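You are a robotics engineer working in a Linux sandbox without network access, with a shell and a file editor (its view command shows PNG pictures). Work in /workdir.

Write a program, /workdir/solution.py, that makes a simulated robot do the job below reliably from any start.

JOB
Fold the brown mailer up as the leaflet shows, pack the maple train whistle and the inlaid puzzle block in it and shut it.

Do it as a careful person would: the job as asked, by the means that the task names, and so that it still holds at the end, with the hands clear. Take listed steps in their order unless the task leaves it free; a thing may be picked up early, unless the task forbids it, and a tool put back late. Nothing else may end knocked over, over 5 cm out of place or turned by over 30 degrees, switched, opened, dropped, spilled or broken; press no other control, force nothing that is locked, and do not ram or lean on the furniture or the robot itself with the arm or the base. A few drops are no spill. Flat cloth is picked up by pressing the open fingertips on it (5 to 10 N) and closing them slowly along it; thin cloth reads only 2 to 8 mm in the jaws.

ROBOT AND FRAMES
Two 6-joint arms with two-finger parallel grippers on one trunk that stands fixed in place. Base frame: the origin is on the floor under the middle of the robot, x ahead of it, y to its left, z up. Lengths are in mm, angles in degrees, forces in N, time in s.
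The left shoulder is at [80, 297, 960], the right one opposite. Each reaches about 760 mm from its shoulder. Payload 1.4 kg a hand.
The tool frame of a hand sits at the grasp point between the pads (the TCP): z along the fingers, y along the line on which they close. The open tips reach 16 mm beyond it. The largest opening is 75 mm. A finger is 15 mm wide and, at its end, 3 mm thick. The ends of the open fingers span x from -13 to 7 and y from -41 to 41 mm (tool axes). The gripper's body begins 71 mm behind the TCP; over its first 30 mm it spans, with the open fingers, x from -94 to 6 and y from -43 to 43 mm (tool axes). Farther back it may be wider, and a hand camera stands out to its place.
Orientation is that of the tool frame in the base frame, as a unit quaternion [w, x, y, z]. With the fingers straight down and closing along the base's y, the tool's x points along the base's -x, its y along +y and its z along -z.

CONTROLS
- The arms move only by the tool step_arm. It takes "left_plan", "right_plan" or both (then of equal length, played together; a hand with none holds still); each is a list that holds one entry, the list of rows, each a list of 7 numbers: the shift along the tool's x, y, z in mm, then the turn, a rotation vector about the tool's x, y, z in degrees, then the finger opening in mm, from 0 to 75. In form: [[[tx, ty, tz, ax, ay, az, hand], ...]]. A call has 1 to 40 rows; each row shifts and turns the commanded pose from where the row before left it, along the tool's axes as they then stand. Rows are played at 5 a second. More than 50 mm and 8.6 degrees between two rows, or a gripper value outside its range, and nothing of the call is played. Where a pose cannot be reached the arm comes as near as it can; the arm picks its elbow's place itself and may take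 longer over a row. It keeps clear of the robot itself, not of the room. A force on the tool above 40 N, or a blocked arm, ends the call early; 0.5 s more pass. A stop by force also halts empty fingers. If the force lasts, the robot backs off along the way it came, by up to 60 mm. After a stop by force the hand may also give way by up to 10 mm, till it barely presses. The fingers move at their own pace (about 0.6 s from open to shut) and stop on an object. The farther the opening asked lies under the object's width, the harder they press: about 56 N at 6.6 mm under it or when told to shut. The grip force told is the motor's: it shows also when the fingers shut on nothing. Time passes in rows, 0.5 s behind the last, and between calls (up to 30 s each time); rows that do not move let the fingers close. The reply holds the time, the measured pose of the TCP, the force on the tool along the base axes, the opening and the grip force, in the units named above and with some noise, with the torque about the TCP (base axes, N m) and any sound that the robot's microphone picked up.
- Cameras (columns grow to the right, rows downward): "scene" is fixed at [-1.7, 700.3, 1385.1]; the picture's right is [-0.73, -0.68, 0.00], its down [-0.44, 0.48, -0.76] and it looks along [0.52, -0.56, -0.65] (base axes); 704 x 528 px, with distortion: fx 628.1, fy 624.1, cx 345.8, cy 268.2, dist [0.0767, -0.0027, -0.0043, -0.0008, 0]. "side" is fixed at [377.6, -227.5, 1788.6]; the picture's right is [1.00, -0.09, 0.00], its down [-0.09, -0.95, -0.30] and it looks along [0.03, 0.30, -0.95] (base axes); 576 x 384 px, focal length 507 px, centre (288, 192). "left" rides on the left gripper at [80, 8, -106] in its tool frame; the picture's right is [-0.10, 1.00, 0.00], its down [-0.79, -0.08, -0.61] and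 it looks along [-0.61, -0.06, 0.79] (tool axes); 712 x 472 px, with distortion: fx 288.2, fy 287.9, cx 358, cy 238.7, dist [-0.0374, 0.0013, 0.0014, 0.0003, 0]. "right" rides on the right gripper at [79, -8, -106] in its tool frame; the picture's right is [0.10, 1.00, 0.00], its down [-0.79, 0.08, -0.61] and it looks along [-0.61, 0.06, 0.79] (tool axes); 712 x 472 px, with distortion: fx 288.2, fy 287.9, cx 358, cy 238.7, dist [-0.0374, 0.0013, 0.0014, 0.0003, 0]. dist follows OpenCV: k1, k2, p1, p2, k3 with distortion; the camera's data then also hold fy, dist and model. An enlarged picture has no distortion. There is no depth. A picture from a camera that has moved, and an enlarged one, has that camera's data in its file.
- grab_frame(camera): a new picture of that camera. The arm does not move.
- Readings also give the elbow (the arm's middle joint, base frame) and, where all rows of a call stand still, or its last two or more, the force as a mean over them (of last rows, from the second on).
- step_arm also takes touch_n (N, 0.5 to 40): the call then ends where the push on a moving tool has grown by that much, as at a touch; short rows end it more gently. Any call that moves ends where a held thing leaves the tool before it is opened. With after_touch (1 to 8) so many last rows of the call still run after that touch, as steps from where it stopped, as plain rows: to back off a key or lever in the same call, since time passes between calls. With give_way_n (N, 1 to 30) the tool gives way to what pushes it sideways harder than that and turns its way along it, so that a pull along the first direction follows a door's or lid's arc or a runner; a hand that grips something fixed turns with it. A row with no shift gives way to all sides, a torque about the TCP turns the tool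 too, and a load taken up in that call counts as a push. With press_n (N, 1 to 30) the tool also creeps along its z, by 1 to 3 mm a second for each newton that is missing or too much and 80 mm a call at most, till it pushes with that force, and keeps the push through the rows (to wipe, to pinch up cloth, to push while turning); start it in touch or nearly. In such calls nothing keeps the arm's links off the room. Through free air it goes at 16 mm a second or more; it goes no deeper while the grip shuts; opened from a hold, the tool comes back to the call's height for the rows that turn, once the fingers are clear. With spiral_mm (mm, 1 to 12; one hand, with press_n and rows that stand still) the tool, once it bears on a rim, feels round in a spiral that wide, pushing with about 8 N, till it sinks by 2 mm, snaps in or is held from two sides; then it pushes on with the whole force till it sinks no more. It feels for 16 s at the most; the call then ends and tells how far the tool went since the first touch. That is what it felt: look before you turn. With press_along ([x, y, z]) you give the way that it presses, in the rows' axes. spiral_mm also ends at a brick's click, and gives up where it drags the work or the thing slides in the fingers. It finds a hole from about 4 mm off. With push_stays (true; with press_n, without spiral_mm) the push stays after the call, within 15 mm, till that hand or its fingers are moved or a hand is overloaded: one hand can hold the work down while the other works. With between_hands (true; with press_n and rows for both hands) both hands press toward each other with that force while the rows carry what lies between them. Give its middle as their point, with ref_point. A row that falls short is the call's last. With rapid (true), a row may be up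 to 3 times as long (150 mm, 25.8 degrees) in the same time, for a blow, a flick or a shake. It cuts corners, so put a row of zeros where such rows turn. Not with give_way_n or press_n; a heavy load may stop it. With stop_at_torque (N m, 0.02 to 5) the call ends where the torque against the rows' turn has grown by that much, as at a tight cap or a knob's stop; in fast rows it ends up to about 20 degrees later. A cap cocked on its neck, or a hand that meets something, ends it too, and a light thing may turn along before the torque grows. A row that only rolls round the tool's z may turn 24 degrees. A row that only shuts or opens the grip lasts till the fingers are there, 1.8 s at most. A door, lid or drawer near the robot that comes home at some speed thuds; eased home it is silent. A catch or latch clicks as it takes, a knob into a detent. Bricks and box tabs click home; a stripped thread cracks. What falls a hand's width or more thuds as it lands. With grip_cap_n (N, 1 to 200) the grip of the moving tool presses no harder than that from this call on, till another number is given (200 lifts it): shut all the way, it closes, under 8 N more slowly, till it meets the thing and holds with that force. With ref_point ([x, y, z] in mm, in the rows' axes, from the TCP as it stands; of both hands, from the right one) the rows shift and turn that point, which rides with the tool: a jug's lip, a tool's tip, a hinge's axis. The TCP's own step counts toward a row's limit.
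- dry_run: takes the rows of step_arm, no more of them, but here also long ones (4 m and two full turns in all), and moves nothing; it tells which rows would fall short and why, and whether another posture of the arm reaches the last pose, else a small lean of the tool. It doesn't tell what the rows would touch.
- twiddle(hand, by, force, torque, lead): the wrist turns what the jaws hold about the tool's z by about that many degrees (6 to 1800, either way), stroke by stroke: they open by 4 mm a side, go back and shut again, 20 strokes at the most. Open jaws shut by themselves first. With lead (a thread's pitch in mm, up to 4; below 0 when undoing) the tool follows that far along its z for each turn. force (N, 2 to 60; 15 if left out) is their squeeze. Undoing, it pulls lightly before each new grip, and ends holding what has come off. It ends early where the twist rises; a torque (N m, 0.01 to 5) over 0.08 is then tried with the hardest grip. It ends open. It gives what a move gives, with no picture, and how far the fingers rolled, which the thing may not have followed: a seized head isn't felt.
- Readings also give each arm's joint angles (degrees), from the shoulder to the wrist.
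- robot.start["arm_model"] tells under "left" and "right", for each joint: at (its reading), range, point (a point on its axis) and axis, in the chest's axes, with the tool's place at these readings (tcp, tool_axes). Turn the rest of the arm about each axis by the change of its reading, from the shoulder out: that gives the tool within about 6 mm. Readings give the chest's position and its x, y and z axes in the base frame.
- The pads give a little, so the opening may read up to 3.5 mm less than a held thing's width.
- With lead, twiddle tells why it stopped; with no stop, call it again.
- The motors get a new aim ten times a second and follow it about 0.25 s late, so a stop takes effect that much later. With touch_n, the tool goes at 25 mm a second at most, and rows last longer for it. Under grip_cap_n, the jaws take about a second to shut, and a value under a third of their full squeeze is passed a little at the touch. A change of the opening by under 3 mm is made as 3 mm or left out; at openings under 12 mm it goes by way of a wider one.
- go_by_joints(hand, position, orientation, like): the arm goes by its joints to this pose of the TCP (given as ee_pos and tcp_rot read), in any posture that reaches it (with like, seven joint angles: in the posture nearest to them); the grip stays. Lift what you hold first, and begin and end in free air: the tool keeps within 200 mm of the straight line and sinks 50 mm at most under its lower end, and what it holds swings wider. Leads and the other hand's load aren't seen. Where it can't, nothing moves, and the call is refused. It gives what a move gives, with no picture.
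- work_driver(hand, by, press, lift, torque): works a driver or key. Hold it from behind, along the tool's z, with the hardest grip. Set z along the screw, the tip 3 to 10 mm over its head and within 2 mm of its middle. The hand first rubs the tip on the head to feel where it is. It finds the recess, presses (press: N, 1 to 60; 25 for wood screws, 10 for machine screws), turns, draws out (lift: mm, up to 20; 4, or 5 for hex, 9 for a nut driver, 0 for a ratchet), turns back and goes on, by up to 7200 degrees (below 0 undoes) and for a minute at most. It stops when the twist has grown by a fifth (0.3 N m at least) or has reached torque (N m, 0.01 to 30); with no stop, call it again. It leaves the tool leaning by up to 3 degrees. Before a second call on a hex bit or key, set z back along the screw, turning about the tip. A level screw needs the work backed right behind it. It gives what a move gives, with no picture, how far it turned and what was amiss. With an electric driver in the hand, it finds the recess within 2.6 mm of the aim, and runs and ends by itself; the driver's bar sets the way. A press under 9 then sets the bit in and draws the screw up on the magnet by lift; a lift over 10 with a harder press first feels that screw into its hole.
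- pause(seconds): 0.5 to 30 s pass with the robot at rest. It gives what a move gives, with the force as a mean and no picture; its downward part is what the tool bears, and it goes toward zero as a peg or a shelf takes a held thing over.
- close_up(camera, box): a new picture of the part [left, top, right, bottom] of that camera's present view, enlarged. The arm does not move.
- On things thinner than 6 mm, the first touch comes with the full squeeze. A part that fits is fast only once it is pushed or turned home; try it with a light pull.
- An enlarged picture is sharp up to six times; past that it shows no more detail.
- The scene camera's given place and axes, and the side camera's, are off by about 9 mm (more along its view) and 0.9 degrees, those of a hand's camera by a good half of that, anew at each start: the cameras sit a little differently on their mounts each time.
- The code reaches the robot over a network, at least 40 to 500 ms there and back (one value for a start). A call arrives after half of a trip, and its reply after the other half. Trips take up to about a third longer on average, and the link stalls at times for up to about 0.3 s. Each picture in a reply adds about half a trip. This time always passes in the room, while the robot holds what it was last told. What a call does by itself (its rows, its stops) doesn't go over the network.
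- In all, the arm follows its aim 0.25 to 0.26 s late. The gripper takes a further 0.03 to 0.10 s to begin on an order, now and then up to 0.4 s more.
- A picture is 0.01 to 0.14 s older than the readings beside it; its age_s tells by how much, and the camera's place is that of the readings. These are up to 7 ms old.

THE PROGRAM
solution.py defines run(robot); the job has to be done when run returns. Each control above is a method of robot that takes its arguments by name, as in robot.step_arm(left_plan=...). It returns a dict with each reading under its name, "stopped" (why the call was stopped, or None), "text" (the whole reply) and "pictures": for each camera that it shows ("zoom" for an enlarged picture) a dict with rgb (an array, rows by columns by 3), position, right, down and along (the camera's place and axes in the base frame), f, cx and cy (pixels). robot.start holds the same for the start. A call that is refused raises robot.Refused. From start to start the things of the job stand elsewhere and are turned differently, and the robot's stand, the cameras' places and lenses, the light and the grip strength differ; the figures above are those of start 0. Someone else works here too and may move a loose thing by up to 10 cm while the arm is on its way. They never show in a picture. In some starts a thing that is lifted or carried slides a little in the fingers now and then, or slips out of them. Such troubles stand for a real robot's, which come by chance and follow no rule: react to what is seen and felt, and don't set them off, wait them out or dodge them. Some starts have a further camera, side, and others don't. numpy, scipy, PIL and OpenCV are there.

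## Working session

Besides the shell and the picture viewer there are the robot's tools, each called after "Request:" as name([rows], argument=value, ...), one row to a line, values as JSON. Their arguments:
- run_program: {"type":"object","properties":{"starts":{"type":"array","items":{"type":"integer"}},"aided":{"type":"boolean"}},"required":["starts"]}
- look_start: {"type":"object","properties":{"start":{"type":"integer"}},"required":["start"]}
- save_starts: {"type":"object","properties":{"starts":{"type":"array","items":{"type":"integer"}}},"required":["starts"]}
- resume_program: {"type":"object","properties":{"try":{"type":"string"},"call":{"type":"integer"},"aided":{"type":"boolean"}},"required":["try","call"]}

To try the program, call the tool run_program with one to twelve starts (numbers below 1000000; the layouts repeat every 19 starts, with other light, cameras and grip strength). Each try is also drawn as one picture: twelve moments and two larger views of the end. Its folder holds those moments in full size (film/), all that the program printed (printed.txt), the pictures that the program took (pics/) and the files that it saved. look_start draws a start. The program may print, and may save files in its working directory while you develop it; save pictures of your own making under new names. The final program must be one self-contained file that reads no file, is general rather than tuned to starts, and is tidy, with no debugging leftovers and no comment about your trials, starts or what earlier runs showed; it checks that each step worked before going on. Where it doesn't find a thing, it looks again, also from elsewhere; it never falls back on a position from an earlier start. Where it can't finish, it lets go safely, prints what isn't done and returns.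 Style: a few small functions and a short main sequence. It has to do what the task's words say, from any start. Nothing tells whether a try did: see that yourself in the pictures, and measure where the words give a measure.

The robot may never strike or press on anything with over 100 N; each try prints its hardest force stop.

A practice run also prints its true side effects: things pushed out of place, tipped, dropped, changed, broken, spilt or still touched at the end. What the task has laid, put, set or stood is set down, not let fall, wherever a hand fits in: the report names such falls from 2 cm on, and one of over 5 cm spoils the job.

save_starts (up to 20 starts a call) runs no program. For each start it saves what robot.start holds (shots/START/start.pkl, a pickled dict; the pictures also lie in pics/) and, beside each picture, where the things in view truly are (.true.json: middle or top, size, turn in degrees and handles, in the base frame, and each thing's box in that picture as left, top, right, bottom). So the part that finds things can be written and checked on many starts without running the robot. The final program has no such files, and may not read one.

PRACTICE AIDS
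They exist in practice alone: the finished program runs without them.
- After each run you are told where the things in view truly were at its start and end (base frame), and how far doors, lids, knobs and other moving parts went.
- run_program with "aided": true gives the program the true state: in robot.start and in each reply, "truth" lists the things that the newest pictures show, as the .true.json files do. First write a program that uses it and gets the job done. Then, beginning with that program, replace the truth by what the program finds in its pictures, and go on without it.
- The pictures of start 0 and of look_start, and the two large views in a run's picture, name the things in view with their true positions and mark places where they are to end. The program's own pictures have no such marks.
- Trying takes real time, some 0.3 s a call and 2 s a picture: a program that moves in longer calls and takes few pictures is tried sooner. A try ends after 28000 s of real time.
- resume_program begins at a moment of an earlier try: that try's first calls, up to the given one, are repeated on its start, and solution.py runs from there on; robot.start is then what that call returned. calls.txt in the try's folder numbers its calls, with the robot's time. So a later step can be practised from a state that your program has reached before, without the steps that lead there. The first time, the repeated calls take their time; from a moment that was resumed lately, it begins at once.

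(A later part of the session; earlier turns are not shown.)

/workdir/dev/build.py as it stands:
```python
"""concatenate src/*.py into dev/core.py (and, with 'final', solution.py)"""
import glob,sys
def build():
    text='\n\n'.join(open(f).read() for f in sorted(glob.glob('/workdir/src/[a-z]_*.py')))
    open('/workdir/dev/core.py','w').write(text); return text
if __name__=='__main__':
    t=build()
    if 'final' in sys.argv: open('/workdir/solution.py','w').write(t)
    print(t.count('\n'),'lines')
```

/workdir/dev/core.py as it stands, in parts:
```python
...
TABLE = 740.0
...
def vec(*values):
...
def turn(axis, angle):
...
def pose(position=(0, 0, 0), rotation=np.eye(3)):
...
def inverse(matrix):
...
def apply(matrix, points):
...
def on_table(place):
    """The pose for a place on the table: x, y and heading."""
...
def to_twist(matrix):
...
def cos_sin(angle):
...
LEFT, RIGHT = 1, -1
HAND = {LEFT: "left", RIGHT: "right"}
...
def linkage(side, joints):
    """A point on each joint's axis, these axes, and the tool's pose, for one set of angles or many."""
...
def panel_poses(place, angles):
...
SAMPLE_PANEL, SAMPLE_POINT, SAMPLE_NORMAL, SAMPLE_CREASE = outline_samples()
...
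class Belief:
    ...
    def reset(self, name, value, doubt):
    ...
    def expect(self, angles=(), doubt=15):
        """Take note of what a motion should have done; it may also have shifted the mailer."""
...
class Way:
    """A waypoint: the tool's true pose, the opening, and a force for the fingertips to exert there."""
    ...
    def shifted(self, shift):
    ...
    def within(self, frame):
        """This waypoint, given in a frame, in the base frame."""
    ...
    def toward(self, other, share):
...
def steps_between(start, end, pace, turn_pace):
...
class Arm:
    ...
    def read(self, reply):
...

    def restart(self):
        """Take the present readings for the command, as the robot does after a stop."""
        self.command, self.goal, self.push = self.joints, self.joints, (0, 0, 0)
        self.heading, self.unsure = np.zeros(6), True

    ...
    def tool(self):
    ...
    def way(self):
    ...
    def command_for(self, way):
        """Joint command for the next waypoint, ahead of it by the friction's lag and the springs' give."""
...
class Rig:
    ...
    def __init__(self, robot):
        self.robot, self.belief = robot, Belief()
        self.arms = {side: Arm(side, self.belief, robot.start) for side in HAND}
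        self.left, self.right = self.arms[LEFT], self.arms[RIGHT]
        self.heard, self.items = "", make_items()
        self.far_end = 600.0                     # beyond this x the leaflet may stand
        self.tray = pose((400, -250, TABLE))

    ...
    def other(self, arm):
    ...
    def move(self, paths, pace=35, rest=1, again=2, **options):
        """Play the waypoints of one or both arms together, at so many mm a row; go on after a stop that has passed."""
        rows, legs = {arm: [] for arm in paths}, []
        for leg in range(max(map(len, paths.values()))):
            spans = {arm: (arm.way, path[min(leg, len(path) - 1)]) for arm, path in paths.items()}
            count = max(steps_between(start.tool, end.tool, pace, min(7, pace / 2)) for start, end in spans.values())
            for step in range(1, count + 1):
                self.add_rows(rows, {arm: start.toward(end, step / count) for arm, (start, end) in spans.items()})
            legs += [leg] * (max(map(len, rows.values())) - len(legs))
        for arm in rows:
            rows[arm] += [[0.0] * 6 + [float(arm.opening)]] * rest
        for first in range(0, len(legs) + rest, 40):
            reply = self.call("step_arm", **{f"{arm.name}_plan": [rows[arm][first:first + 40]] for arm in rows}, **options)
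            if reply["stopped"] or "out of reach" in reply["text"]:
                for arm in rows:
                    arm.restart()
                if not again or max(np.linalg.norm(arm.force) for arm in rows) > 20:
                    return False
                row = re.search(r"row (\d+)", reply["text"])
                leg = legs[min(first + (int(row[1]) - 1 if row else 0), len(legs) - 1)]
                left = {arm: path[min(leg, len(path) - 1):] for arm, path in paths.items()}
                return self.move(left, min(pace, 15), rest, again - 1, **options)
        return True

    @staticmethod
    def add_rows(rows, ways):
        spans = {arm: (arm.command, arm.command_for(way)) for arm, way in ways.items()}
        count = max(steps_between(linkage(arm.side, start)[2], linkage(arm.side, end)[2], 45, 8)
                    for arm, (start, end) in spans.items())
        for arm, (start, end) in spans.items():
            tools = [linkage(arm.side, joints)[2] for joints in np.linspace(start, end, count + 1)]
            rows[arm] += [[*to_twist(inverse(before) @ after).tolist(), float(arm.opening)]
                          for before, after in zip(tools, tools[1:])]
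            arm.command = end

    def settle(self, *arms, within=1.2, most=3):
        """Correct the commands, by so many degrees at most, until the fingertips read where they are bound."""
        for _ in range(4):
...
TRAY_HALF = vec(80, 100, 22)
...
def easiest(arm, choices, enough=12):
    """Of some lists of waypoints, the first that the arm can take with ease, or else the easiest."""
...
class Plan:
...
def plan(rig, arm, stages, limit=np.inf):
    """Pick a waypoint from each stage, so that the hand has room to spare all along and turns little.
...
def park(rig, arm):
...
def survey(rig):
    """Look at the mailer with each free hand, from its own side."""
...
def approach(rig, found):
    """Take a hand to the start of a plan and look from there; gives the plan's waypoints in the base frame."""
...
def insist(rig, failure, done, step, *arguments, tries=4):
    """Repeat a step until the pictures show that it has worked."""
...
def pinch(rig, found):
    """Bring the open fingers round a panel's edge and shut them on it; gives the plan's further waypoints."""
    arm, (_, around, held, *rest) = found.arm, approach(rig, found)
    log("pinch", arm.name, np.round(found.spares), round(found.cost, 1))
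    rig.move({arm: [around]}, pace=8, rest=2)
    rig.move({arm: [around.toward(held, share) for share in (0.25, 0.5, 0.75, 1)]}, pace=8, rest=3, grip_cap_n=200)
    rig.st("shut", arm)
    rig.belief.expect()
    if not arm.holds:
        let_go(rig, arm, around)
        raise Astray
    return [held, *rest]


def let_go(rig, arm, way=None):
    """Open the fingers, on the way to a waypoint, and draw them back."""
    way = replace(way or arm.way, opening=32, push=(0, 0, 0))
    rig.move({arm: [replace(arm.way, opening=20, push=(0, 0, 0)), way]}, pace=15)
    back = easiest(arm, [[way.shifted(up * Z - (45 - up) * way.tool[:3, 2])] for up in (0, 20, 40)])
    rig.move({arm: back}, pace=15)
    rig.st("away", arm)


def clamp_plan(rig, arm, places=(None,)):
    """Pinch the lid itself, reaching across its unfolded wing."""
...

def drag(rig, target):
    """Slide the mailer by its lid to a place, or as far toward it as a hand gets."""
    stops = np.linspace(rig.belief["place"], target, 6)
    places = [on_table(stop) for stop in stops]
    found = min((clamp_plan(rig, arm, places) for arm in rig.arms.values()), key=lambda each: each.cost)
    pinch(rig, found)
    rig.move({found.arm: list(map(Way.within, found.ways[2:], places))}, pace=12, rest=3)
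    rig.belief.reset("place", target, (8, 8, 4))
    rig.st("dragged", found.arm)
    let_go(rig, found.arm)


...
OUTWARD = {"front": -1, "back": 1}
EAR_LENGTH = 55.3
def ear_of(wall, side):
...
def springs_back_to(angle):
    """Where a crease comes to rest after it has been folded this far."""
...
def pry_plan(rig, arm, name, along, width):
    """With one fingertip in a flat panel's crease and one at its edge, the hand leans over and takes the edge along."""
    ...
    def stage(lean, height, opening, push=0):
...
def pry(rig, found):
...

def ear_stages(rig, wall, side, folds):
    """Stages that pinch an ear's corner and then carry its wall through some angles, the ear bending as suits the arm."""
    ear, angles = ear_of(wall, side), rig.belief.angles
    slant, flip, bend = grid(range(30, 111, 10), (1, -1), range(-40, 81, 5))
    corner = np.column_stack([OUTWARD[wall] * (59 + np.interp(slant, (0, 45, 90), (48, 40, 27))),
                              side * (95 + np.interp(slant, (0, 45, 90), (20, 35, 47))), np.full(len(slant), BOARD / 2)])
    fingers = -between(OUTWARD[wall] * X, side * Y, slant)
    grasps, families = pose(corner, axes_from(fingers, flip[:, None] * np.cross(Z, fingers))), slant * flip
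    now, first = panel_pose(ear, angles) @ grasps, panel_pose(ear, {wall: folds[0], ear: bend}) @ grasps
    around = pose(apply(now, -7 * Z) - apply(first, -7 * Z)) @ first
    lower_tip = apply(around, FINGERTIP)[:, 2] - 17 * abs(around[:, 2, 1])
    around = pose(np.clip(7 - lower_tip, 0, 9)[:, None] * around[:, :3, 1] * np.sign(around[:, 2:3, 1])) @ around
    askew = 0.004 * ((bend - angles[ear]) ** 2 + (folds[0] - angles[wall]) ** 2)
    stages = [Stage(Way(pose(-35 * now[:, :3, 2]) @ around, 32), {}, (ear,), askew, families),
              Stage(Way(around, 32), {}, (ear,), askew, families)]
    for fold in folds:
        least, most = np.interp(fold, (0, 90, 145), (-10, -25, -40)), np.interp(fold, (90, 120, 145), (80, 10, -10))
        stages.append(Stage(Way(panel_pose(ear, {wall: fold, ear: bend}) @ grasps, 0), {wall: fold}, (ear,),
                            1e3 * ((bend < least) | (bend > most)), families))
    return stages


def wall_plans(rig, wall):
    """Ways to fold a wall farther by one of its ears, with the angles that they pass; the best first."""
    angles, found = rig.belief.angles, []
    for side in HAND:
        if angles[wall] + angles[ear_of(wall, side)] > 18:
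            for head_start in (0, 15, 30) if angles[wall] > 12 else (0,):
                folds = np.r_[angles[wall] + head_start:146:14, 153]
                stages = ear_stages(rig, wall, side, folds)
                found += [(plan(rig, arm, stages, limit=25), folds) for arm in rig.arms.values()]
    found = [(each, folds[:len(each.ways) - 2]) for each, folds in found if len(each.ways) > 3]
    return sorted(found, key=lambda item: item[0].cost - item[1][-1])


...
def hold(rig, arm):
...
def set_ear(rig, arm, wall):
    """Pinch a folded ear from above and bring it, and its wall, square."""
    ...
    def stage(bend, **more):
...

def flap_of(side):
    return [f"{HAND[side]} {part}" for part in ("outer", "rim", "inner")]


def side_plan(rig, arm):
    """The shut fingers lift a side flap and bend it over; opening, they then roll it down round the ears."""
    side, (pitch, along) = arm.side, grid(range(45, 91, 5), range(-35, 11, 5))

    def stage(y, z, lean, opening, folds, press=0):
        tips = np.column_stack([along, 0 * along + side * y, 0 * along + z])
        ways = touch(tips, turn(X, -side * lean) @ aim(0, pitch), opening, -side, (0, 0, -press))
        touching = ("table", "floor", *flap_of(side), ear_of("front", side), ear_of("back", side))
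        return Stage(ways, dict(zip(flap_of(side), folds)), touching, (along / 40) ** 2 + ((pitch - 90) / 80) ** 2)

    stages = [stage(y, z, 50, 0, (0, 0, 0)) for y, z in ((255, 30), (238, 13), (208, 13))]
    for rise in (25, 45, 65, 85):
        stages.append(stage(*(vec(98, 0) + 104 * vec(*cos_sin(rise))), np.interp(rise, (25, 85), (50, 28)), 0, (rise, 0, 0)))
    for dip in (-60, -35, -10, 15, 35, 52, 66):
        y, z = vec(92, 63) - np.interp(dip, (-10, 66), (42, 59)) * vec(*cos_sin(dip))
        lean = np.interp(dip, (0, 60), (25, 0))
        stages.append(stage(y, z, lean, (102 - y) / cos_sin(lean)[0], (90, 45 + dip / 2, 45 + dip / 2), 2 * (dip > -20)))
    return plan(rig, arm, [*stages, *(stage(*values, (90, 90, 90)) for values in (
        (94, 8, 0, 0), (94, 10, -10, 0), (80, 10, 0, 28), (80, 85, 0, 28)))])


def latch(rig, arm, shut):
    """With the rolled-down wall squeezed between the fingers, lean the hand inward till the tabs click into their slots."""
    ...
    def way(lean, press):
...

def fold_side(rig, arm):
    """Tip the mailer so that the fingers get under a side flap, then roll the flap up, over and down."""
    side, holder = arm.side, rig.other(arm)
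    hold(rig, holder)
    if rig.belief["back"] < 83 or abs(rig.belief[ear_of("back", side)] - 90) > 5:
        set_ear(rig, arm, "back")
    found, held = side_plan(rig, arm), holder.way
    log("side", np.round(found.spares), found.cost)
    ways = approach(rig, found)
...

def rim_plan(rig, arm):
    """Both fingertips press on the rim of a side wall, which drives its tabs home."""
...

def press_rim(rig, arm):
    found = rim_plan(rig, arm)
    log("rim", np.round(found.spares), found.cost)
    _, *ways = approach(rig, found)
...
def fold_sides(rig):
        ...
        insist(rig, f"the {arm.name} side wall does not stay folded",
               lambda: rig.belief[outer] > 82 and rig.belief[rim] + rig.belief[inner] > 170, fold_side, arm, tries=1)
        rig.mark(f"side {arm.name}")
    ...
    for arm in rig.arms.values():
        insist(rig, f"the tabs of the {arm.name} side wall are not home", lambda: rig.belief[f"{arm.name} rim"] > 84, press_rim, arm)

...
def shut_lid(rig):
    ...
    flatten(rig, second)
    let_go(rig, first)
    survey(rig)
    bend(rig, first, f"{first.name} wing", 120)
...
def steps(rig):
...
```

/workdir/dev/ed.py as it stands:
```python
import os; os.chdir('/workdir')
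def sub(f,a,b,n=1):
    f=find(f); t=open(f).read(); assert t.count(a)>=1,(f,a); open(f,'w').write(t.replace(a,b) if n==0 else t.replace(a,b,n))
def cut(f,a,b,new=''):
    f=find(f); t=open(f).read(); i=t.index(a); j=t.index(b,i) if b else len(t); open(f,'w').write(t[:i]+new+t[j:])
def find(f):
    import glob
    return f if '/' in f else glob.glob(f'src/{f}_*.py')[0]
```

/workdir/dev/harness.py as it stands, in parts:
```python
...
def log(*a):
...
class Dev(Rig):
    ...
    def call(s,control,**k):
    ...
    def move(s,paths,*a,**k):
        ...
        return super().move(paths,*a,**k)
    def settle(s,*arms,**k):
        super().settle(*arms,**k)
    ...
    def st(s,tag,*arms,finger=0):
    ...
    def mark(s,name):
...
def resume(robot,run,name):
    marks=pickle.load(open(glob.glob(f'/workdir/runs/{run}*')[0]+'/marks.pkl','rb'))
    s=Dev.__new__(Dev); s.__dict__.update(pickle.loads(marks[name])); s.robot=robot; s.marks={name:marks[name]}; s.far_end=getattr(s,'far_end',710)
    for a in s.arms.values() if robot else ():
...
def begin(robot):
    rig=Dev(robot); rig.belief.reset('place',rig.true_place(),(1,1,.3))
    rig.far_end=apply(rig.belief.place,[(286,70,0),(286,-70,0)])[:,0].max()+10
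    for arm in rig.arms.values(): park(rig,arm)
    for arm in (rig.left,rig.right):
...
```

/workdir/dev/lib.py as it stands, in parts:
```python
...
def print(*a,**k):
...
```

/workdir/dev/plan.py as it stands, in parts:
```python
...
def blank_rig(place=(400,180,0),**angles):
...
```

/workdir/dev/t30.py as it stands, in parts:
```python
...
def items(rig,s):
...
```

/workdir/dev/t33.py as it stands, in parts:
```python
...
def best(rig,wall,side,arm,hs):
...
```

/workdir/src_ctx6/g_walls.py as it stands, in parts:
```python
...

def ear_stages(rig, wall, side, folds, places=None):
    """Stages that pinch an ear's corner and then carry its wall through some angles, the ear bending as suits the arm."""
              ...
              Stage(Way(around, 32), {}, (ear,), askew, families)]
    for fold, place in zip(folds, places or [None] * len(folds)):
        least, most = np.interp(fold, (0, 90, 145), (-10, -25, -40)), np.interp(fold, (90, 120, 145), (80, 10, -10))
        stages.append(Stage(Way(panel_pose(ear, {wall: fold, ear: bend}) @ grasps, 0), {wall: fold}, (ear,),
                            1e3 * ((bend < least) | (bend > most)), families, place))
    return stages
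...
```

View /workdir/my/top.png

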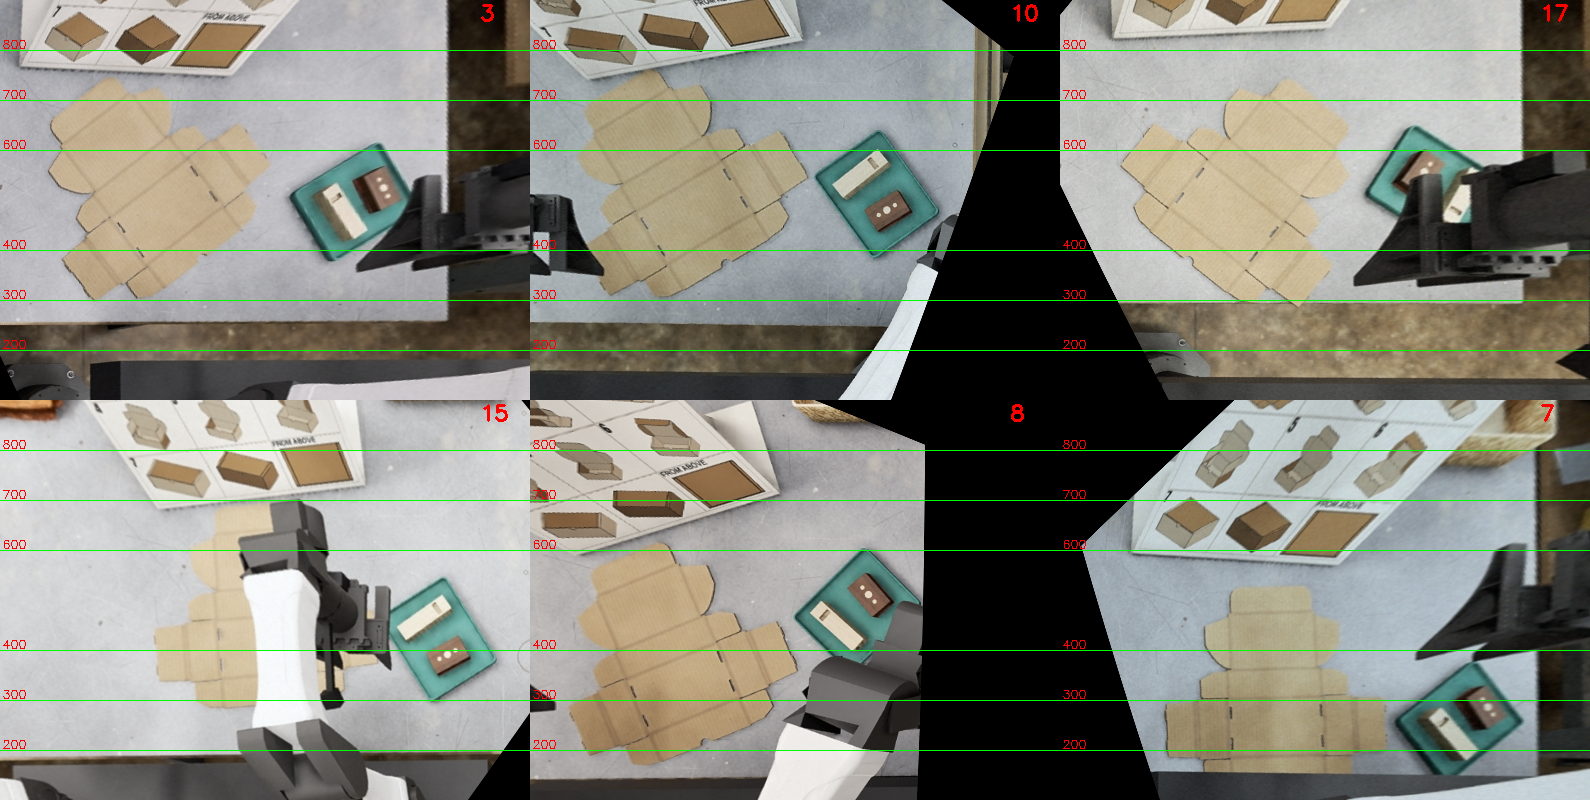

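```bash
cd /workdir; cp -r src src_ctx8; cd dev; cat > /tmp/e2.py <<'E'
from ed import *
# ---- rows that fall short
sub('e','''        rows, legs = {arm: [] for arm in paths}, []
''','''        rows, legs, commands = {arm: [] for arm in paths}, [], {arm: [arm.command] for arm in paths}
''')
sub('e','''self.add_rows(rows, {arm: start.toward(end, step / count) for arm, (start, end) in spans.items()})
            legs += [leg] * (max(map(len, rows.values())) - len(legs))
        for arm in rows:
            rows[arm] += [[0.0] * 6 + [float(arm.opening)]] * rest
''','''self.add_rows(rows, commands, {arm: start.toward(end, step / count) for arm, (start, end) in spans.items()})
            legs += [leg] * (max(map(len, rows.values())) - len(legs))
        for arm in rows:
            rows[arm] += [[0.0] * 6 + [float(arm.opening)]] * rest
''')
cut('e','''            if reply["stopped"] or "out of reach"''','''    def settle''','''            if reply["stopped"] or "out of reach" in reply["text"]:
                found = re.search(r"row (\\d+)", reply["text"])
                row = min(first + (int(found[1]) - 1 if found else 0), len(legs) - 1)
                for arm in rows:
                    arm.restart(None if reply["stopped"] else np.mean(commands[arm][row:row + 2], 0))
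                if not (reply["stopped"] and again) or max(np.linalg.norm(arm.force) for arm in rows) > 20:
                    return False
                left = {arm: path[min(legs[row], len(path) - 1):] for arm, path in paths.items()}
                return self.move(left, min(pace, 15), rest, again - 1, **options)
        return True

    @staticmethod
    def add_rows(rows, commands, ways):
        spans = {arm: (arm.command, arm.command_for(way)) for arm, way in ways.items()}
        count = max(steps_between(linkage(arm.side, start)[2], linkage(arm.side, end)[2], 45, 8)
                    for arm, (start, end) in spans.items())
        for arm, (start, end) in spans.items():
            commands[arm] += list(np.linspace(start, end, count + 1)[1:])
            tools = linkage(arm.side, np.array(commands[arm][-count - 1:]))[2]
            rows[arm] += [[*to_twist(inverse(before) @ after).tolist(), float(arm.opening)]
                          for before, after in zip(tools, tools[1:])]
            arm.command = end

''')
sub('e','''    def restart(self):
        """Take the present readings for the command, as the robot does after a stop."""
        self.command, self.goal, self.push = self.joints, self.joints, (0, 0, 0)
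''','''    def restart(self, command=None):
        """Go on from where a motion has ended early; after a stop, the robot takes the readings for its command."""
        self.command, self.goal, self.push = self.joints if command is None else command, self.joints, (0, 0, 0)
''')
sub('e','''        self.far_end = 600.0                     # beyond this x the leaflet may stand
''','''        self.near_end, self.far_end = 200.0, 600.0       # between these x the table is known to be free
''')
# ---- letting go
sub('f','def let_go(rig, arm, way=None):','def let_go(rig, arm, way=None, back=45):')
sub('f','''    back = easiest(arm, [[way.shifted(up * Z - (45 - up) * way.tool[:3, 2])] for up in (0, 20, 40)])
    rig.move({arm: back}, pace=15)
''','''    rig.move({arm: easiest(arm, [[way.shifted(up * Z - (back - up) * way.tool[:3, 2])] for up in (0, 20, 40)])}, pace=15)
''')
sub('f','''        let_go(rig, arm, around)
''','''        rig.move({arm: [around, ready]}, pace=15)
''')
sub('f','arm, (_, around, held, *rest) = found.arm, approach(rig, found)','arm, (ready, around, held, *rest) = found.arm, approach(rig, found)')
sub('j','    let_go(rig, first)\n','    let_go(rig, first, back=85)\n')
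cut('f','def drag(rig, target):',None,'')
t=open(find('f')).read().rstrip()+'\n'; open(find('f'),'w').write(t)
# ---- walls
sub('g','def ear_stages(rig, wall, side, folds):','def ear_stages(rig, wall, side, folds, places=None):')
sub('g','    for fold in folds:\n','    for fold, place in zip(folds, places or [None] * len(folds)):\n')
sub('g','1e3 * ((bend < least) | (bend > most)), families))','1e3 * ((bend < least) | (bend > most)), families, place))')
cut('g','def wall_plans(rig, wall):',None,'''def clear_place(rig, x, y, heading):
    """The place nearest to a wanted one where the mailer is on the table and off the leaflet and the tray."""
    poses = panel_poses(on_table((0, 0, heading)), rig.belief.angles)
    points = np.vstack([apply(panel, SAMPLE_POINT[SAMPLE_PANEL == name]) for name, panel in poses.items()])
    x = max(x, rig.near_end - points[SAMPLE_PANEL == "floor", 0].min())
    x = min(x, (rig.far_end + 0.3 * (points[:, 2] - TABLE) - points[:, 0]).min())
    while np.linalg.norm(np.maximum(abs(apply(inverse(rig.tray), points + (x, y, 0))) - TRAY_HALF, 0), axis=1).min() < 22:
        y += 5
    return vec(x, y, heading)


def is_at(rig, place):
    return (abs(rig.belief["place"] - place) < (14, 18, 6)).all()


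def drag(rig, target):
    """Slide the mailer to a place: by its lid if that stands, else by the lifted left ear of the back wall."""
    places = [rig.belief.place] + [on_table(clear_place(rig, *stop)) for stop in np.linspace(rig.belief["place"], target, 7)[1:]]
    standing = rig.belief["back"] > 60
    if standing:
        found = min((clamp_plan(rig, arm, places) for arm in rig.arms.values()), key=lambda each: each.cost)
    else:
        found = plan(rig, rig.left, ear_stages(rig, "back", LEFT, [rig.belief["back"]] * len(places), places))
    pinch(rig, found)
    rig.move({found.arm: list(map(Way.within, found.ways[2:], places))}, pace=12, rest=3)
    rig.belief.reset("place", target, (8, 8, 4))
    rig.st("dragged", found.arm)
    let_go(rig, found.arm, back=85 if standing else 45)
    rig.belief.expect({} if standing else {ear_of("back", LEFT): 25})


def move_to(rig, x, y, heading):
    target = clear_place(rig, x, y, heading)
    insist(rig, "the mailer does not move to where it can be worked on", lambda: is_at(rig, target), drag, target)


def fold_by_ear(rig, wall):
    """Fold a wall by its left ear as far as the arm gets, and hold it there for the crease to set."""
    now, choices = rig.belief[wall], []
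    for head_start in (0, 15, 30) if now > 12 else (0,):
        folds = np.r_[now + head_start:146:14, 153]
        found = plan(rig, rig.left, ear_stages(rig, wall, LEFT, folds), limit=25)
        choices.append((found, folds[:max(len(found.ways) - 2, 0)]))
    found, folds = min(choices, key=lambda choice: choice[0].cost - choice[1].max(initial=0))
    if len(folds) < 2:
        raise Astray
    arm, ways, rest = found.arm, pinch(rig, found), springs_back_to(folds[-1])
    rig.move({arm: [replace(way, push=(0, 0, -3)) for way in ways[1:]]}, pace=12)
    rig.st(f"fold {folds[-1]:.0f}", arm)
    rig.call("pause", seconds=25)
    rig.move({arm: [replace(way, push=(0, 0, -1.5)) for way, fold in zip(ways, folds) if fold > rest + 22][::-1] or ways[-1:]},
             pace=12)
    let_go(rig, arm, ways[abs(folds - rest - 8).argmin()])
    rig.belief.expect({wall: rest + 5, **{ear_of(wall, side): 10 for side in HAND}})


def raise_wall(rig, wall, place):
    """The next step toward having a wall stand: lift its left ear, get the mailer in place, or fold."""
    ear = ear_of(wall, LEFT)
    lifted = rig.belief[wall] + rig.belief[ear] > 18
    if (lifted or wall == "front") and not is_at(rig, place):
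        drag(rig, place)
    elif lifted:
        fold_by_ear(rig, wall)
    else:
        pry(rig, min((pry_plan(rig, arm, ear, OUTWARD[wall] * 83, EAR_LENGTH) for arm in rig.arms.values()),
                     key=lambda each: each.cost))
        rig.belief.expect({ear: 24})


def raise_walls(rig):
    x = min(390, rig.far_end - 295)
    place = clear_place(rig, x, np.clip(rig.belief["place"][1], 200, 260), np.interp(x, (305, 340, 390), (5, 18, 27)))
    insist(rig, "the back wall does not stand", lambda: rig.belief["back"] > 82, raise_wall, "back", place, tries=12)
    rig.mark("back")
    place = clear_place(rig, 425, 190, -20)
    insist(rig, "the front wall does not stand", lambda: rig.belief["front"] > 70, raise_wall, "front", place, tries=9)
''')
# ---- sides
sub('h','''    stages = [stage(y, z, 50, 0, (0, 0, 0)) for y, z in ((255, 30), (238, 13), (208, 13))]
    for rise in (25, 45, 65, 85):
        stages.append(stage(*(vec(98, 0) + 104 * vec(*cos_sin(rise))), np.interp(rise, (25, 85), (50, 28)), 0, (rise, 0, 0)))
    for dip in (-60, -35, -10, 15, 35, 52, 66):
''','''    now = [rig.belief[name] for name in flap_of(side)]
    if now[0] > SPRUNG:
        stages = []
        for rise, radius, lean in zip(np.r_[now[0] - vec(12, 12), np.linspace(now[0] - 10, 86, 7)], (110, 75, *[48] * 7),
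                                      (50, 50, *np.linspace(50, 27, 7))):
            tip = vec(98, 0) + radius * vec(*cos_sin(rise)) - 64 * vec(*cos_sin(-lean))
            stages.append(stage(*tip, lean, 62, (max(rise, now[0]), *now[1:])))
    else:
        stages = [stage(y, z, 50, 0, (0, 0, 0)) for y, z in ((255, 30), (238, 13), (208, 13))]
        for rise in (25, 45, 65, 85):
            stages.append(stage(*(vec(98, 0) + 104 * vec(*cos_sin(rise))), np.interp(rise, (25, 85), (50, 28)), 0, (rise, 0, 0)))
    for dip in (-60, -35, -10, 15, 35, 52, 66)[len(stages) - 7:]:
''')
sub('h','def flap_of(side):','''SPRUNG = 25             # a side flap that stands higher than this has been folded before


def flap_of(side):''')
cut('h','def fold_side(rig, arm):','def rim_plan','''def slide(rig, holder, target):
    """Take the mailer to a place with the hand that holds its front wall."""
    held = holder.way.within(inverse(rig.belief.place))
    stops = np.linspace(rig.belief["place"], target, 5)[1:]
    rig.move({holder: [replace(held.within(on_table(stop)), push=(0, 0, -1)) for stop in stops]}, pace=6)
    rig.move({holder: [held.within(on_table(target))]}, rest=3)
    rig.belief.reset("place", target, (8, 8, 4))
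    survey(rig)


def fold_side(rig, arm):
    """Tip the mailer so that the fingers get under a side flap, then roll the flap up, over and down."""
    side, holder, flap = arm.side, rig.other(arm), flap_of(arm.side)
    hold(rig, holder)
    target = clear_place(rig, *{LEFT: (385, 195, 0), RIGHT: (365, 170, 20)}[side])
    if not is_at(rig, target):
        slide(rig, holder, target)
    flat = rig.belief[flap[0]] <= SPRUNG
    if flat and (rig.belief["back"] < 83 or abs(rig.belief[ear_of("back", side)] - 90) > 5):
        set_ear(rig, arm, "back")
    found, held = side_plan(rig, arm), holder.way
    log("side", np.round(found.spares), found.cost)
    *ways, _, loose, clear = approach(rig, found)
    pivot = rig.belief.place @ pose((0, -side * (100 if rig.belief[flap_of(-side)[0]] > 60 else 150), 0))
    if flat:
        tipped = held.within(pivot @ pose(rotation=turn(X, side * 9.5)) @ inverse(pivot))
        rig.move({holder: [replace(tipped, push=(0, 0, 0))]}, pace=4)
    rig.move({arm: ways[1:3]}, pace=10)
    rig.st("under", arm)
    rig.move({arm: [ways[3]], holder: [held]}, pace=6)
    rig.move({arm: ways[4:10]}, pace=10)
    rig.st("over", arm)
    rig.move({arm: ways[10:]}, pace=6, rest=4)
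    rig.st("shut", arm, holder)
    rig.mark(f"squeezed {arm.name}")
    if arm.width > 5:
        rig.belief.expect({**dict(zip(flap, (90, 78, 102))), "front": 88, "back": 88}, 7)
        latch(rig, arm, found.ways[-4])
    rig.move({arm: [loose, clear]}, pace=10)
    rig.st("out", arm)


''')
sub('h','fold_side, arm, tries=1)','fold_side, arm, tries=3)')
sub('h','''        insist(rig, f"the tabs of the {arm.name} side wall are not home", lambda: rig.belief[f"{arm.name} rim"] > 84, press_rim, arm)''',
'''        press_rim(rig, arm)
        park(rig, arm)
    survey(rig)''')
sub('dev/harness.py',"    rig.far_end=apply(rig.belief.place,[(286,70,0),(286,-70,0)])[:,0].max()+10\n","    xs=apply(rig.belief.place,SAMPLE_POINT)[:,0]; rig.near_end,rig.far_end=xs.min(),xs.max()+5\n")
sub('dev/harness.py',"s.far_end=getattr(s,'far_end',710)","s.far_end=getattr(s,'far_end',710); s.near_end=getattr(s,'near_end',200)")
E
python3 - < /tmp/e2.py; python3 build.py; cat t27.py; cat ../solution.py; cat walls.sh
```

```text
1583 lines
"""dry run of the whole job on a layout"""
from plan import *
import json,core,time
def dry(s):
    rig=blank_rig(LAY[s]); T={}
    for f in glob.glob(f'/workdir/shots/{s}/pics/*.true.json'):
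        for t in json.load(open(f))['things']: rig.truth[t['name']]=t
    rig.sync_items(); rig.truth={}; a,b=(it.pose for it in rig.items); rig.tray=on_table((*(a+b)[:2,3]/2,to_twist(a)[5]-3))
    rig.far_end=apply(rig.belief.place,[(286,70,0),(286,-70,0)])[:,0].max()+10
    os.makedirs(f'/tmp/dry/{s}',exist_ok=True); os.chdir(f'/tmp/dry/{s}'); open('log.txt','w'); t=time.time()
    try: steps(rig)
    except Unfinished as e: log('UNFINISHED',e)
    print(s,round(time.time()-t),'s',rig.n,'calls',flush=True)
for s in sys.argv[1:]: dry(int(s))
import sys; sys.path.insert(0,'/workdir/dev')
from plan import *
def run(robot):
    rig=begin(robot); rig.mark('begun')
    try: steps(rig); say('DONE',rig.state())
    except Unfinished as e: say('UNFINISHED',e,rig.state())
    except Astray: say('ASTRAY',rig.state())
for d in "$@"; do echo -n "$(basename $d): "; awk '/MARK begun/{p=1} /MARK walls/{exit} p' $d/log.txt | grep -E "^--- (raise|drag)|^pinch|^pry|fold [0-9]|seen|MOVED" | awk '
/^--- raise_wall/{printf "\n   %s ", substr($3,1,1)} /^--- drag/{printf "\n   D "} /^pry/{printf "pry-%s ", substr($2,1,1)} /^pinch/{printf "%s c%s ", substr($2,1,1), $NF}
/fold [0-9]/{match($0,/ (F|B)=[0-9]+[^|]*/); printf "f%s[%s] ", $3, substr($0,RSTART+1,RLENGTH-2)} /MOVED/{printf "MOVED "}
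/seen/{sub(/.*seen /,""); gsub(/\. +/," "); gsub(/z74[12] t0/,""); printf "-> %s", $0}' | head -${N:-9}; echo; done
```

```bash
cd /workdir/dev; python3 - <<'E'
from ed import *
sub('dev/t27.py',"    rig.far_end=apply(rig.belief.place,[(286,70,0),(286,-70,0)])[:,0].max()+10\n","    xs=apply(rig.belief.place,SAMPLE_POINT)[:,0]; rig.near_end,rig.far_end=xs.min(),xs.max()+5\n")
sub('dev/t27.py',"try: steps(rig)","try: (raise_walls if os.environ.get('W') else steps)(rig)")
E
cd /workdir/dev; export OMP_NUM_THREADS=1 OPENBLAS_NUM_THREADS=1; (W=1 python3 t27.py 0 1 2 3 4 5 6 7 8 9 >/dev/null & W=1 python3 t27.py 10 11 12 13 14 15 16 17 18 > /dev/null; wait); for i in $(seq 0 18); do echo -n "$i: "; grep -E "^pry|^pinch|fold |dragged|!!|UNF" /tmp/dry/$i/log.txt | awk '/^pry/{printf "pry-%s c%.0f, ",substr($2,1,1),$NF} /^pinch/{printf "%s c%.0f ",substr($2,1,1),$NF} /fold /{printf "f%s, ",$3} /dragged/{printf "D, "} /!!|UNF/{printf "%s; ",$0}'; echo; done | cut -c1-260
```

```text
0: pry-l c5, l c4 D, l c16 f70, l c8 f153, r c0 D, pry-l c5, l c8 f126, 
1: pry-l c5, l c0 D, l c7 f70, l c7 f153, r c0 D, pry-l c5, l c8 f126, 
2: pry-l c5, l c0 D, l c10 f70, l c7 f153, r c9 D, pry-l c5, l c8 f126, 
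3: pry-l c8, l c0 D, l c8 f70, l c7 f153, l c1708 !! reach 56 (-13, 6, 'left', [1.0, 65.0, 32.0, 100.0, 58.0, -113.0]); D, !! reach 58 (-19, 0, 'left', [-2.0, 66.0, 14.0, 106.0, 59.0, -116.0]); pry-l c5, l c8 f126, 
4: pry-l c5, l c15 f70, l c8 f153, r c0 D, pry-l c5, l c8 f126, 
5: pry-l c5, l c15 D, l c6 f70, l c7 f153, !! reach 54 (-2, 0, 'right', [24.0, 69.0, 67.0, -48.0, 1.0, 4.0]); r c13 D, pry-l c5, l c8 f126, 
6: pry-l c6, l c0 D, l c6 f70, l c6 f153, l c1737 !! reach 56 (-13, 6, 'left', [1.0, 65.0, 32.0, 100.0, 58.0, -113.0]); D, !! reach 58 (-19, 0, 'left', [-2.0, 66.0, 14.0, 106.0, 59.0, -116.0]); pry-l c5, l c8 f126, 
7: pry-l c5, l c0 D, l c23 f84, l c16 !! platform 42 left 4; f144, !! platform 44 left 4; l c4 f137, l c3 f132, l c14 f144, l c4 f136, l c3 f132, l c14 f144, l c4 f136, l c3 f132, UNFINISHED the back wall does not stand; 
8: pry-l c5, l c0 D, l c12 f70, l c7 f153, r c0 D, pry-l c5, l c8 f126, 
9: pry-l c6, l c0 D, l c6 f70, l c6 f153, l c1737 !! reach 56 (-13, 6, 'left', [1.0, 65.0, 32.0, 100.0, 58.0, -113.0]); D, !! reach 58 (-19, 0, 'left', [-2.0, 66.0, 14.0, 106.0, 59.0, -116.0]); pry-l c5, l c8 f126, 
10: pry-l c8, l c0 D, l c6 f70, l c7 f153, l c1737 !! reach 56 (-13, 6, 'left', [1.0, 65.0, 32.0, 100.0, 58.0, -113.0]); D, !! reach 58 (-19, 0, 'left', [-2.0, 66.0, 14.0, 106.0, 59.0, -116.0]); pry-l c5, l c8 f126, 
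11: pry-l c6, l c0 D, l c6 f70, l c7 f153, r c1 D, pry-l c5, l c8 f126, 
12: pry-l c5, l c3 D, l c6 f70, l c7 f153, r c6 D, pry-l c5, l c8 f126, 
13: pry-l c5, l c0 D, l c12 f70, l c8 f153, r c0 D, pry-l c5, l c8 f126, 
14: pry-l c5, l c0 D, l c10 f70, l c7 f153, r c0 D, pry-l c5, l c8 f126, 
15: pry-l c10, l c0 D, l c6 f70, l c6 f153, l c1737 !! reach 56 (-13, 6, 'left', [1.0, 65.0, 32.0, 100.0, 58.0, -113.0]); D, !! reach 58 (-19, 0, 'left', [-2.0, 66.0, 14.0, 106.0, 59.0, -116.0]); pry-l c5, l c8 f126, 
16: pry-l c6, l c0 D, l c8 f70, l c7 f153, r c0 D, pry-l c5, l c8 f126, 
17: pry-l c8, !! reach 13 (-34, 0, 'left', [-13.0, 94.0, 14.0, 121.0, 37.0, -65.0]); l c47280 !! reach 14 (-20, 0, 'left', [-10.0, 92.0, 14.0, 107.0, 40.0, -54.0]); !! reach 15 (-16, 0, 'left', [-9.0, 90.0, 14.0, 101.0, 43.0, -50.0]); !! reach 18 (-16, 0, 'lef
18: pry-l c5, l c3 D, l c22 f84, l c10 f144, l c3 f137, l c3 f132, l c10 f144, l c3 f136, l c3 f132, l c10 f144, l c3 f136, l c3 f132, UNFINISHED the back wall does not stand; 
```

```bash
cd /workdir/dev; cat > t38.py <<'E'
from t33 import *
for y in (130,200,270):
 for x in (365,395,425):
  out=[]
  for h in (-30,-20,-10,0,10,20):
    rig=blank_rig((x,y,h),B=85,Lf=27); rig.tray=pose((0,-900,0)); f,t=best(rig,'front',1,rig.left,0)
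    cs=[min(clamp_plan(rig,a).cost,99) for a in (rig.left,rig.right)]
    out.append(f'{h}: '+' '.join(t.split()[:2])+f' L{cs[0]:.0f} R{cs[1]:.0f}')
  print(x,y,*out,sep=' | ',flush=True)
E
python3 t38.py
```

```text
365 | 130 | -30: f140 c20 L99 R0 | -20: f70 c6 L99 R0 | -10: f56 c19 L4 R0 | 0: f42 c22 L0 R0 | 10: f14 c3 L0 R0 | 20: - L0 R0
395 | 130 | -30: f140 c21 L99 R0 | -20: f140 c19 L99 R0 | -10: f70 c6 L32 R0 | 0: f42 c2 L1 R0 | 10: f28 c4 L0 R0 | 20: f28 c21 L0 R99
425 | 130 | -30: f126 c9 L99 R0 | -20: f140 c20 L99 R0 | -10: f153 c24 L99 R0 | 0: f56 c2 L3 R0 | 10: f42 c8 L0 R0 | 20: f28 c5 L0 R99
365 | 200 | -30: f140 c24 L99 R0 | -20: f56 c3 L99 R0 | -10: f56 c21 L73 R0 | 0: f42 c22 L3 R0 | 10: f14 c3 L0 R0 | 20: - L0 R0
395 | 200 | -30: f126 c8 L99 R0 | -20: f140 c21 L99 R0 | -10: f70 c14 L99 R0 | 0: f42 c2 L10 R0 | 10: f28 c4 L1 R0 | 20: f28 c22 L0 R4
425 | 200 | -30: f112 c7 L99 R0 | -20: f140 c24 L99 R0 | -10: f140 c19 L99 R0 | 0: f56 c4 L99 R0 | 10: f42 c8 L1 R0 | 20: f28 c5 L0 R11
365 | 270 | -30: f126 c11 L99 R0 | -20: f56 c5 L99 R0 | -10: f42 c7 L99 R0 | 0: f28 c4 L87 R0 | 10: f14 c4 L4 R0 | 20: - L1 R1
395 | 270 | -30: f112 c9 L99 R0 | -20: f126 c10 L99 R0 | -10: f56 c7 L99 R0 | 0: f42 c6 L99 R0 | 10: f28 c8 L10 R0 | 20: f28 c21 L1 R99
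425 | 270 | -30: f112 c20 L99 R0 | -20: f126 c18 L99 R0 | -10: f140 c24 L99 R0 | 0: f42 c2 L99 R0 | 10: f42 c9 L58 R1 | 20: f28 c5 L1 R99
```

```bash
cd /workdir/dev; cat > t38.py <<'E'
from t33 import *
for pl in [(410,150,-25),(410,200,-25),(410,260,-25),(390,200,-25),(390,200,-10),(390,200,0),(390,200,25),(390,200,-35)]:
    rig=blank_rig(pl,B=85,Lf=27); rig.tray=pose((0,-900,0)); f,t=best(rig,'front',1,rig.left,0); out=[t]
    folds=np.r_[0:146:14,153]; st=ear_stages(rig,'front',1,folds); p=plan(rig,rig.left,st,limit=45); out.append(why(rig,rig.left,st,p))
    rig.belief.reset('front',springs_back_to(f),.1); rig.belief.reset('left front ear',15,.1)
    for hs in (0,15): out.append(best(rig,'front',1,rig.left,hs)[1])
    print(pl,*out,sep=' | ',flush=True)
E
python3 t38.py; grep -h -A3 "raise_wall front" ../runs/061_start{19,20,22,23,25,26,29,34,37}/log.txt | grep "fold " | cut -c1-150; grep -h "MARK walls" ../runs/061*/log.txt | cut -c1-120
```

```text
(410, 150, -25) | f140 c21 s-50 b30..-35 m-7 | 12tabl 0tabl 10tabl 16F 16F 16F 10LI 1LI -4LI 1tabl 12tabl 7j4 -7LW | f129 c3 s-40 b15..-35 m2 | f130 c7 s-40 b5..-35 m-1
(410, 200, -25) | f126 c8 s-40 b30..-30 m-1 | 12j4 0tabl 10tabl 16tabl 16F 10j4 3j4 -5j4 -6tabl 3tabl 12j4 1j4 -7LW | f135 c25 s-50 b15..-35 m-6 | f122 c4 s-30 b10..-30 m4
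(410, 260, -25) | f126 c20 s-40 b30..-30 m-8 | 4j4 -1tabl 2tabl 14F 14F 14j4 9tabl 6tabl 9j4 11j4 6j4 -8j4 | f121 c3 s-30 b15..-30 m-0 | f122 c6 s-30 b10..-30 m-2
(390, 200, -25) | f140 c24 s-50 b30..-35 m-7 | 12j4 0tabl 10tabl 16F 16F 14j4 6j4 -2LI -5tabl 1tabl 8j4 4j4 -7LW | f129 c3 s-40 b10..-35 m2 | f130 c7 s-40 b5..-35 m-1
(390, 200, -10) | f70 c22 s-60 b25..35 m-8 | -8plat 3tabl 4plat 19F 19F 19F 8j4 -5j4 | f131 c8 s-40 b15..-35 m-4 | f153 c19 s-50 b25..-30 m-6
(390, 200, 0) | f42 c4 s-80 b25..45 m-2 | -2plat 4tabl 4plat 21tabl 17j4 5j4 | f59 c6 s-70 b30..45 m-1 | f74 c11 s-60 b30..45 m-3
(390, 200, 25) | f14 c15 s-110 b60..50 m-3 | -1plat -3plat -2plat 8Lb | - | -
(390, 200, -35) | f126 c13 s-40 b30..-30 m-5 | 4j4 -1tabl 2tabl 14F 14F 14F 9tabl 6tabl 11j4 12j4 8j4 -5j4 | f121 c3 s-30 b15..-30 m1 | f122 c5 s-30 b10..-30 m0
[151] fold 140 l[-40.4 108.3  31.3] F[-3 -1  3] w2/56 F=137 B=71 Lf=-33 Rb=-13 | [425. 183. -17.] z742 t0
[221] fold 140 l[-41.1 113.5  34.1] F[-3 -2  2] w2/57 F=136 B=76 Lf=-34 Lb=-9 | [435. 178. -15.] z742 t1
[151] fold 112 r[ -49.8 -115.    26.8] F[-7 -1  3] w2/51 F=106 B=83 Lb=-7 Rf=-10 Rb=-15 | [414. 244.  25.] z745 t3
[169] fold 112 r[ -48.3 -115.1   29.3] F[4 2 1] w2/58 F=110 B=83 Lb=-10 Rf=-6 Rb=-13 | [426. 235.  20.] z742 t0
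[163] fold 140 l[-42.3 111.1  31.6] F[-2 -2  3] w2/56 F=137 B=76 Lf=-34 Lb=-4 Rb=-12 | [430. 182. -16.] z742 t0
[173] fold 140 l[-41.6 112.1  31. ] F[-2 -1  2] w2/58 F=136 B=69 Lf=-34 Lb=-13 Rb=12 | [428. 182. -17.] z742 t0
[167] fold 112 r[ -48.1 -112.7   28.3] F[-7 -1  3] w2/57 F=110 B=82 Lb=-4 Rf=-9 Rb=-13 | [422. 220.  22.] z741 t0
[175] fold 140 l[-39.5 111.1  30.4] F[-3 -1  3] w2/55 F=137 B=78 Lf=-33 Lb=3 Rb=-13 | [438. 179. -15.] z741 t0
MARK walls 163 t=646 F=82 B=72 Lf=-6 Rb=-13 | [427. 185. -15.] z742 t0 03:08
MARK walls 233 t=946 F=82 B=77 Lf=3 Lb=-9 | [440. 180. -15.] z741 t0 03:12
MARK walls 163 t=638 F=63 B=82 Lb=-7 Rf=8 Rb=-15 | [414. 241.  26.] z741 t0 03:07
MARK walls 181 t=711 F=65 B=83 Lb=-10 Rf=14 Rb=-13 | [425. 233.  21.] z741 t0 03:09
MARK walls 175 t=633 F=82 B=77 Lf=-3 Lb=-4 Rb=-12 | [436. 185. -16.] z741 t0 03:08
MARK walls 185 t=700 F=81 B=70 Lf=-6 Lb=-13 Rb=12 | [425. 182. -16.] z741 t0 03:09
MARK walls 179 t=632 F=65 B=82 Lb=-4 Rf=8 Rb=-13 | [421. 218.  24.] z741 t0 03:08
MARK walls 187 t=673 F=82 B=79 Lf=-6 Lb=3 Rb=-13 | [436. 182. -14.] z742 t0 03:09
MARK walls 236 t=803 F=71 B=73 Rf=8 | [419. 199.  20.] z741 t0 03:11
```

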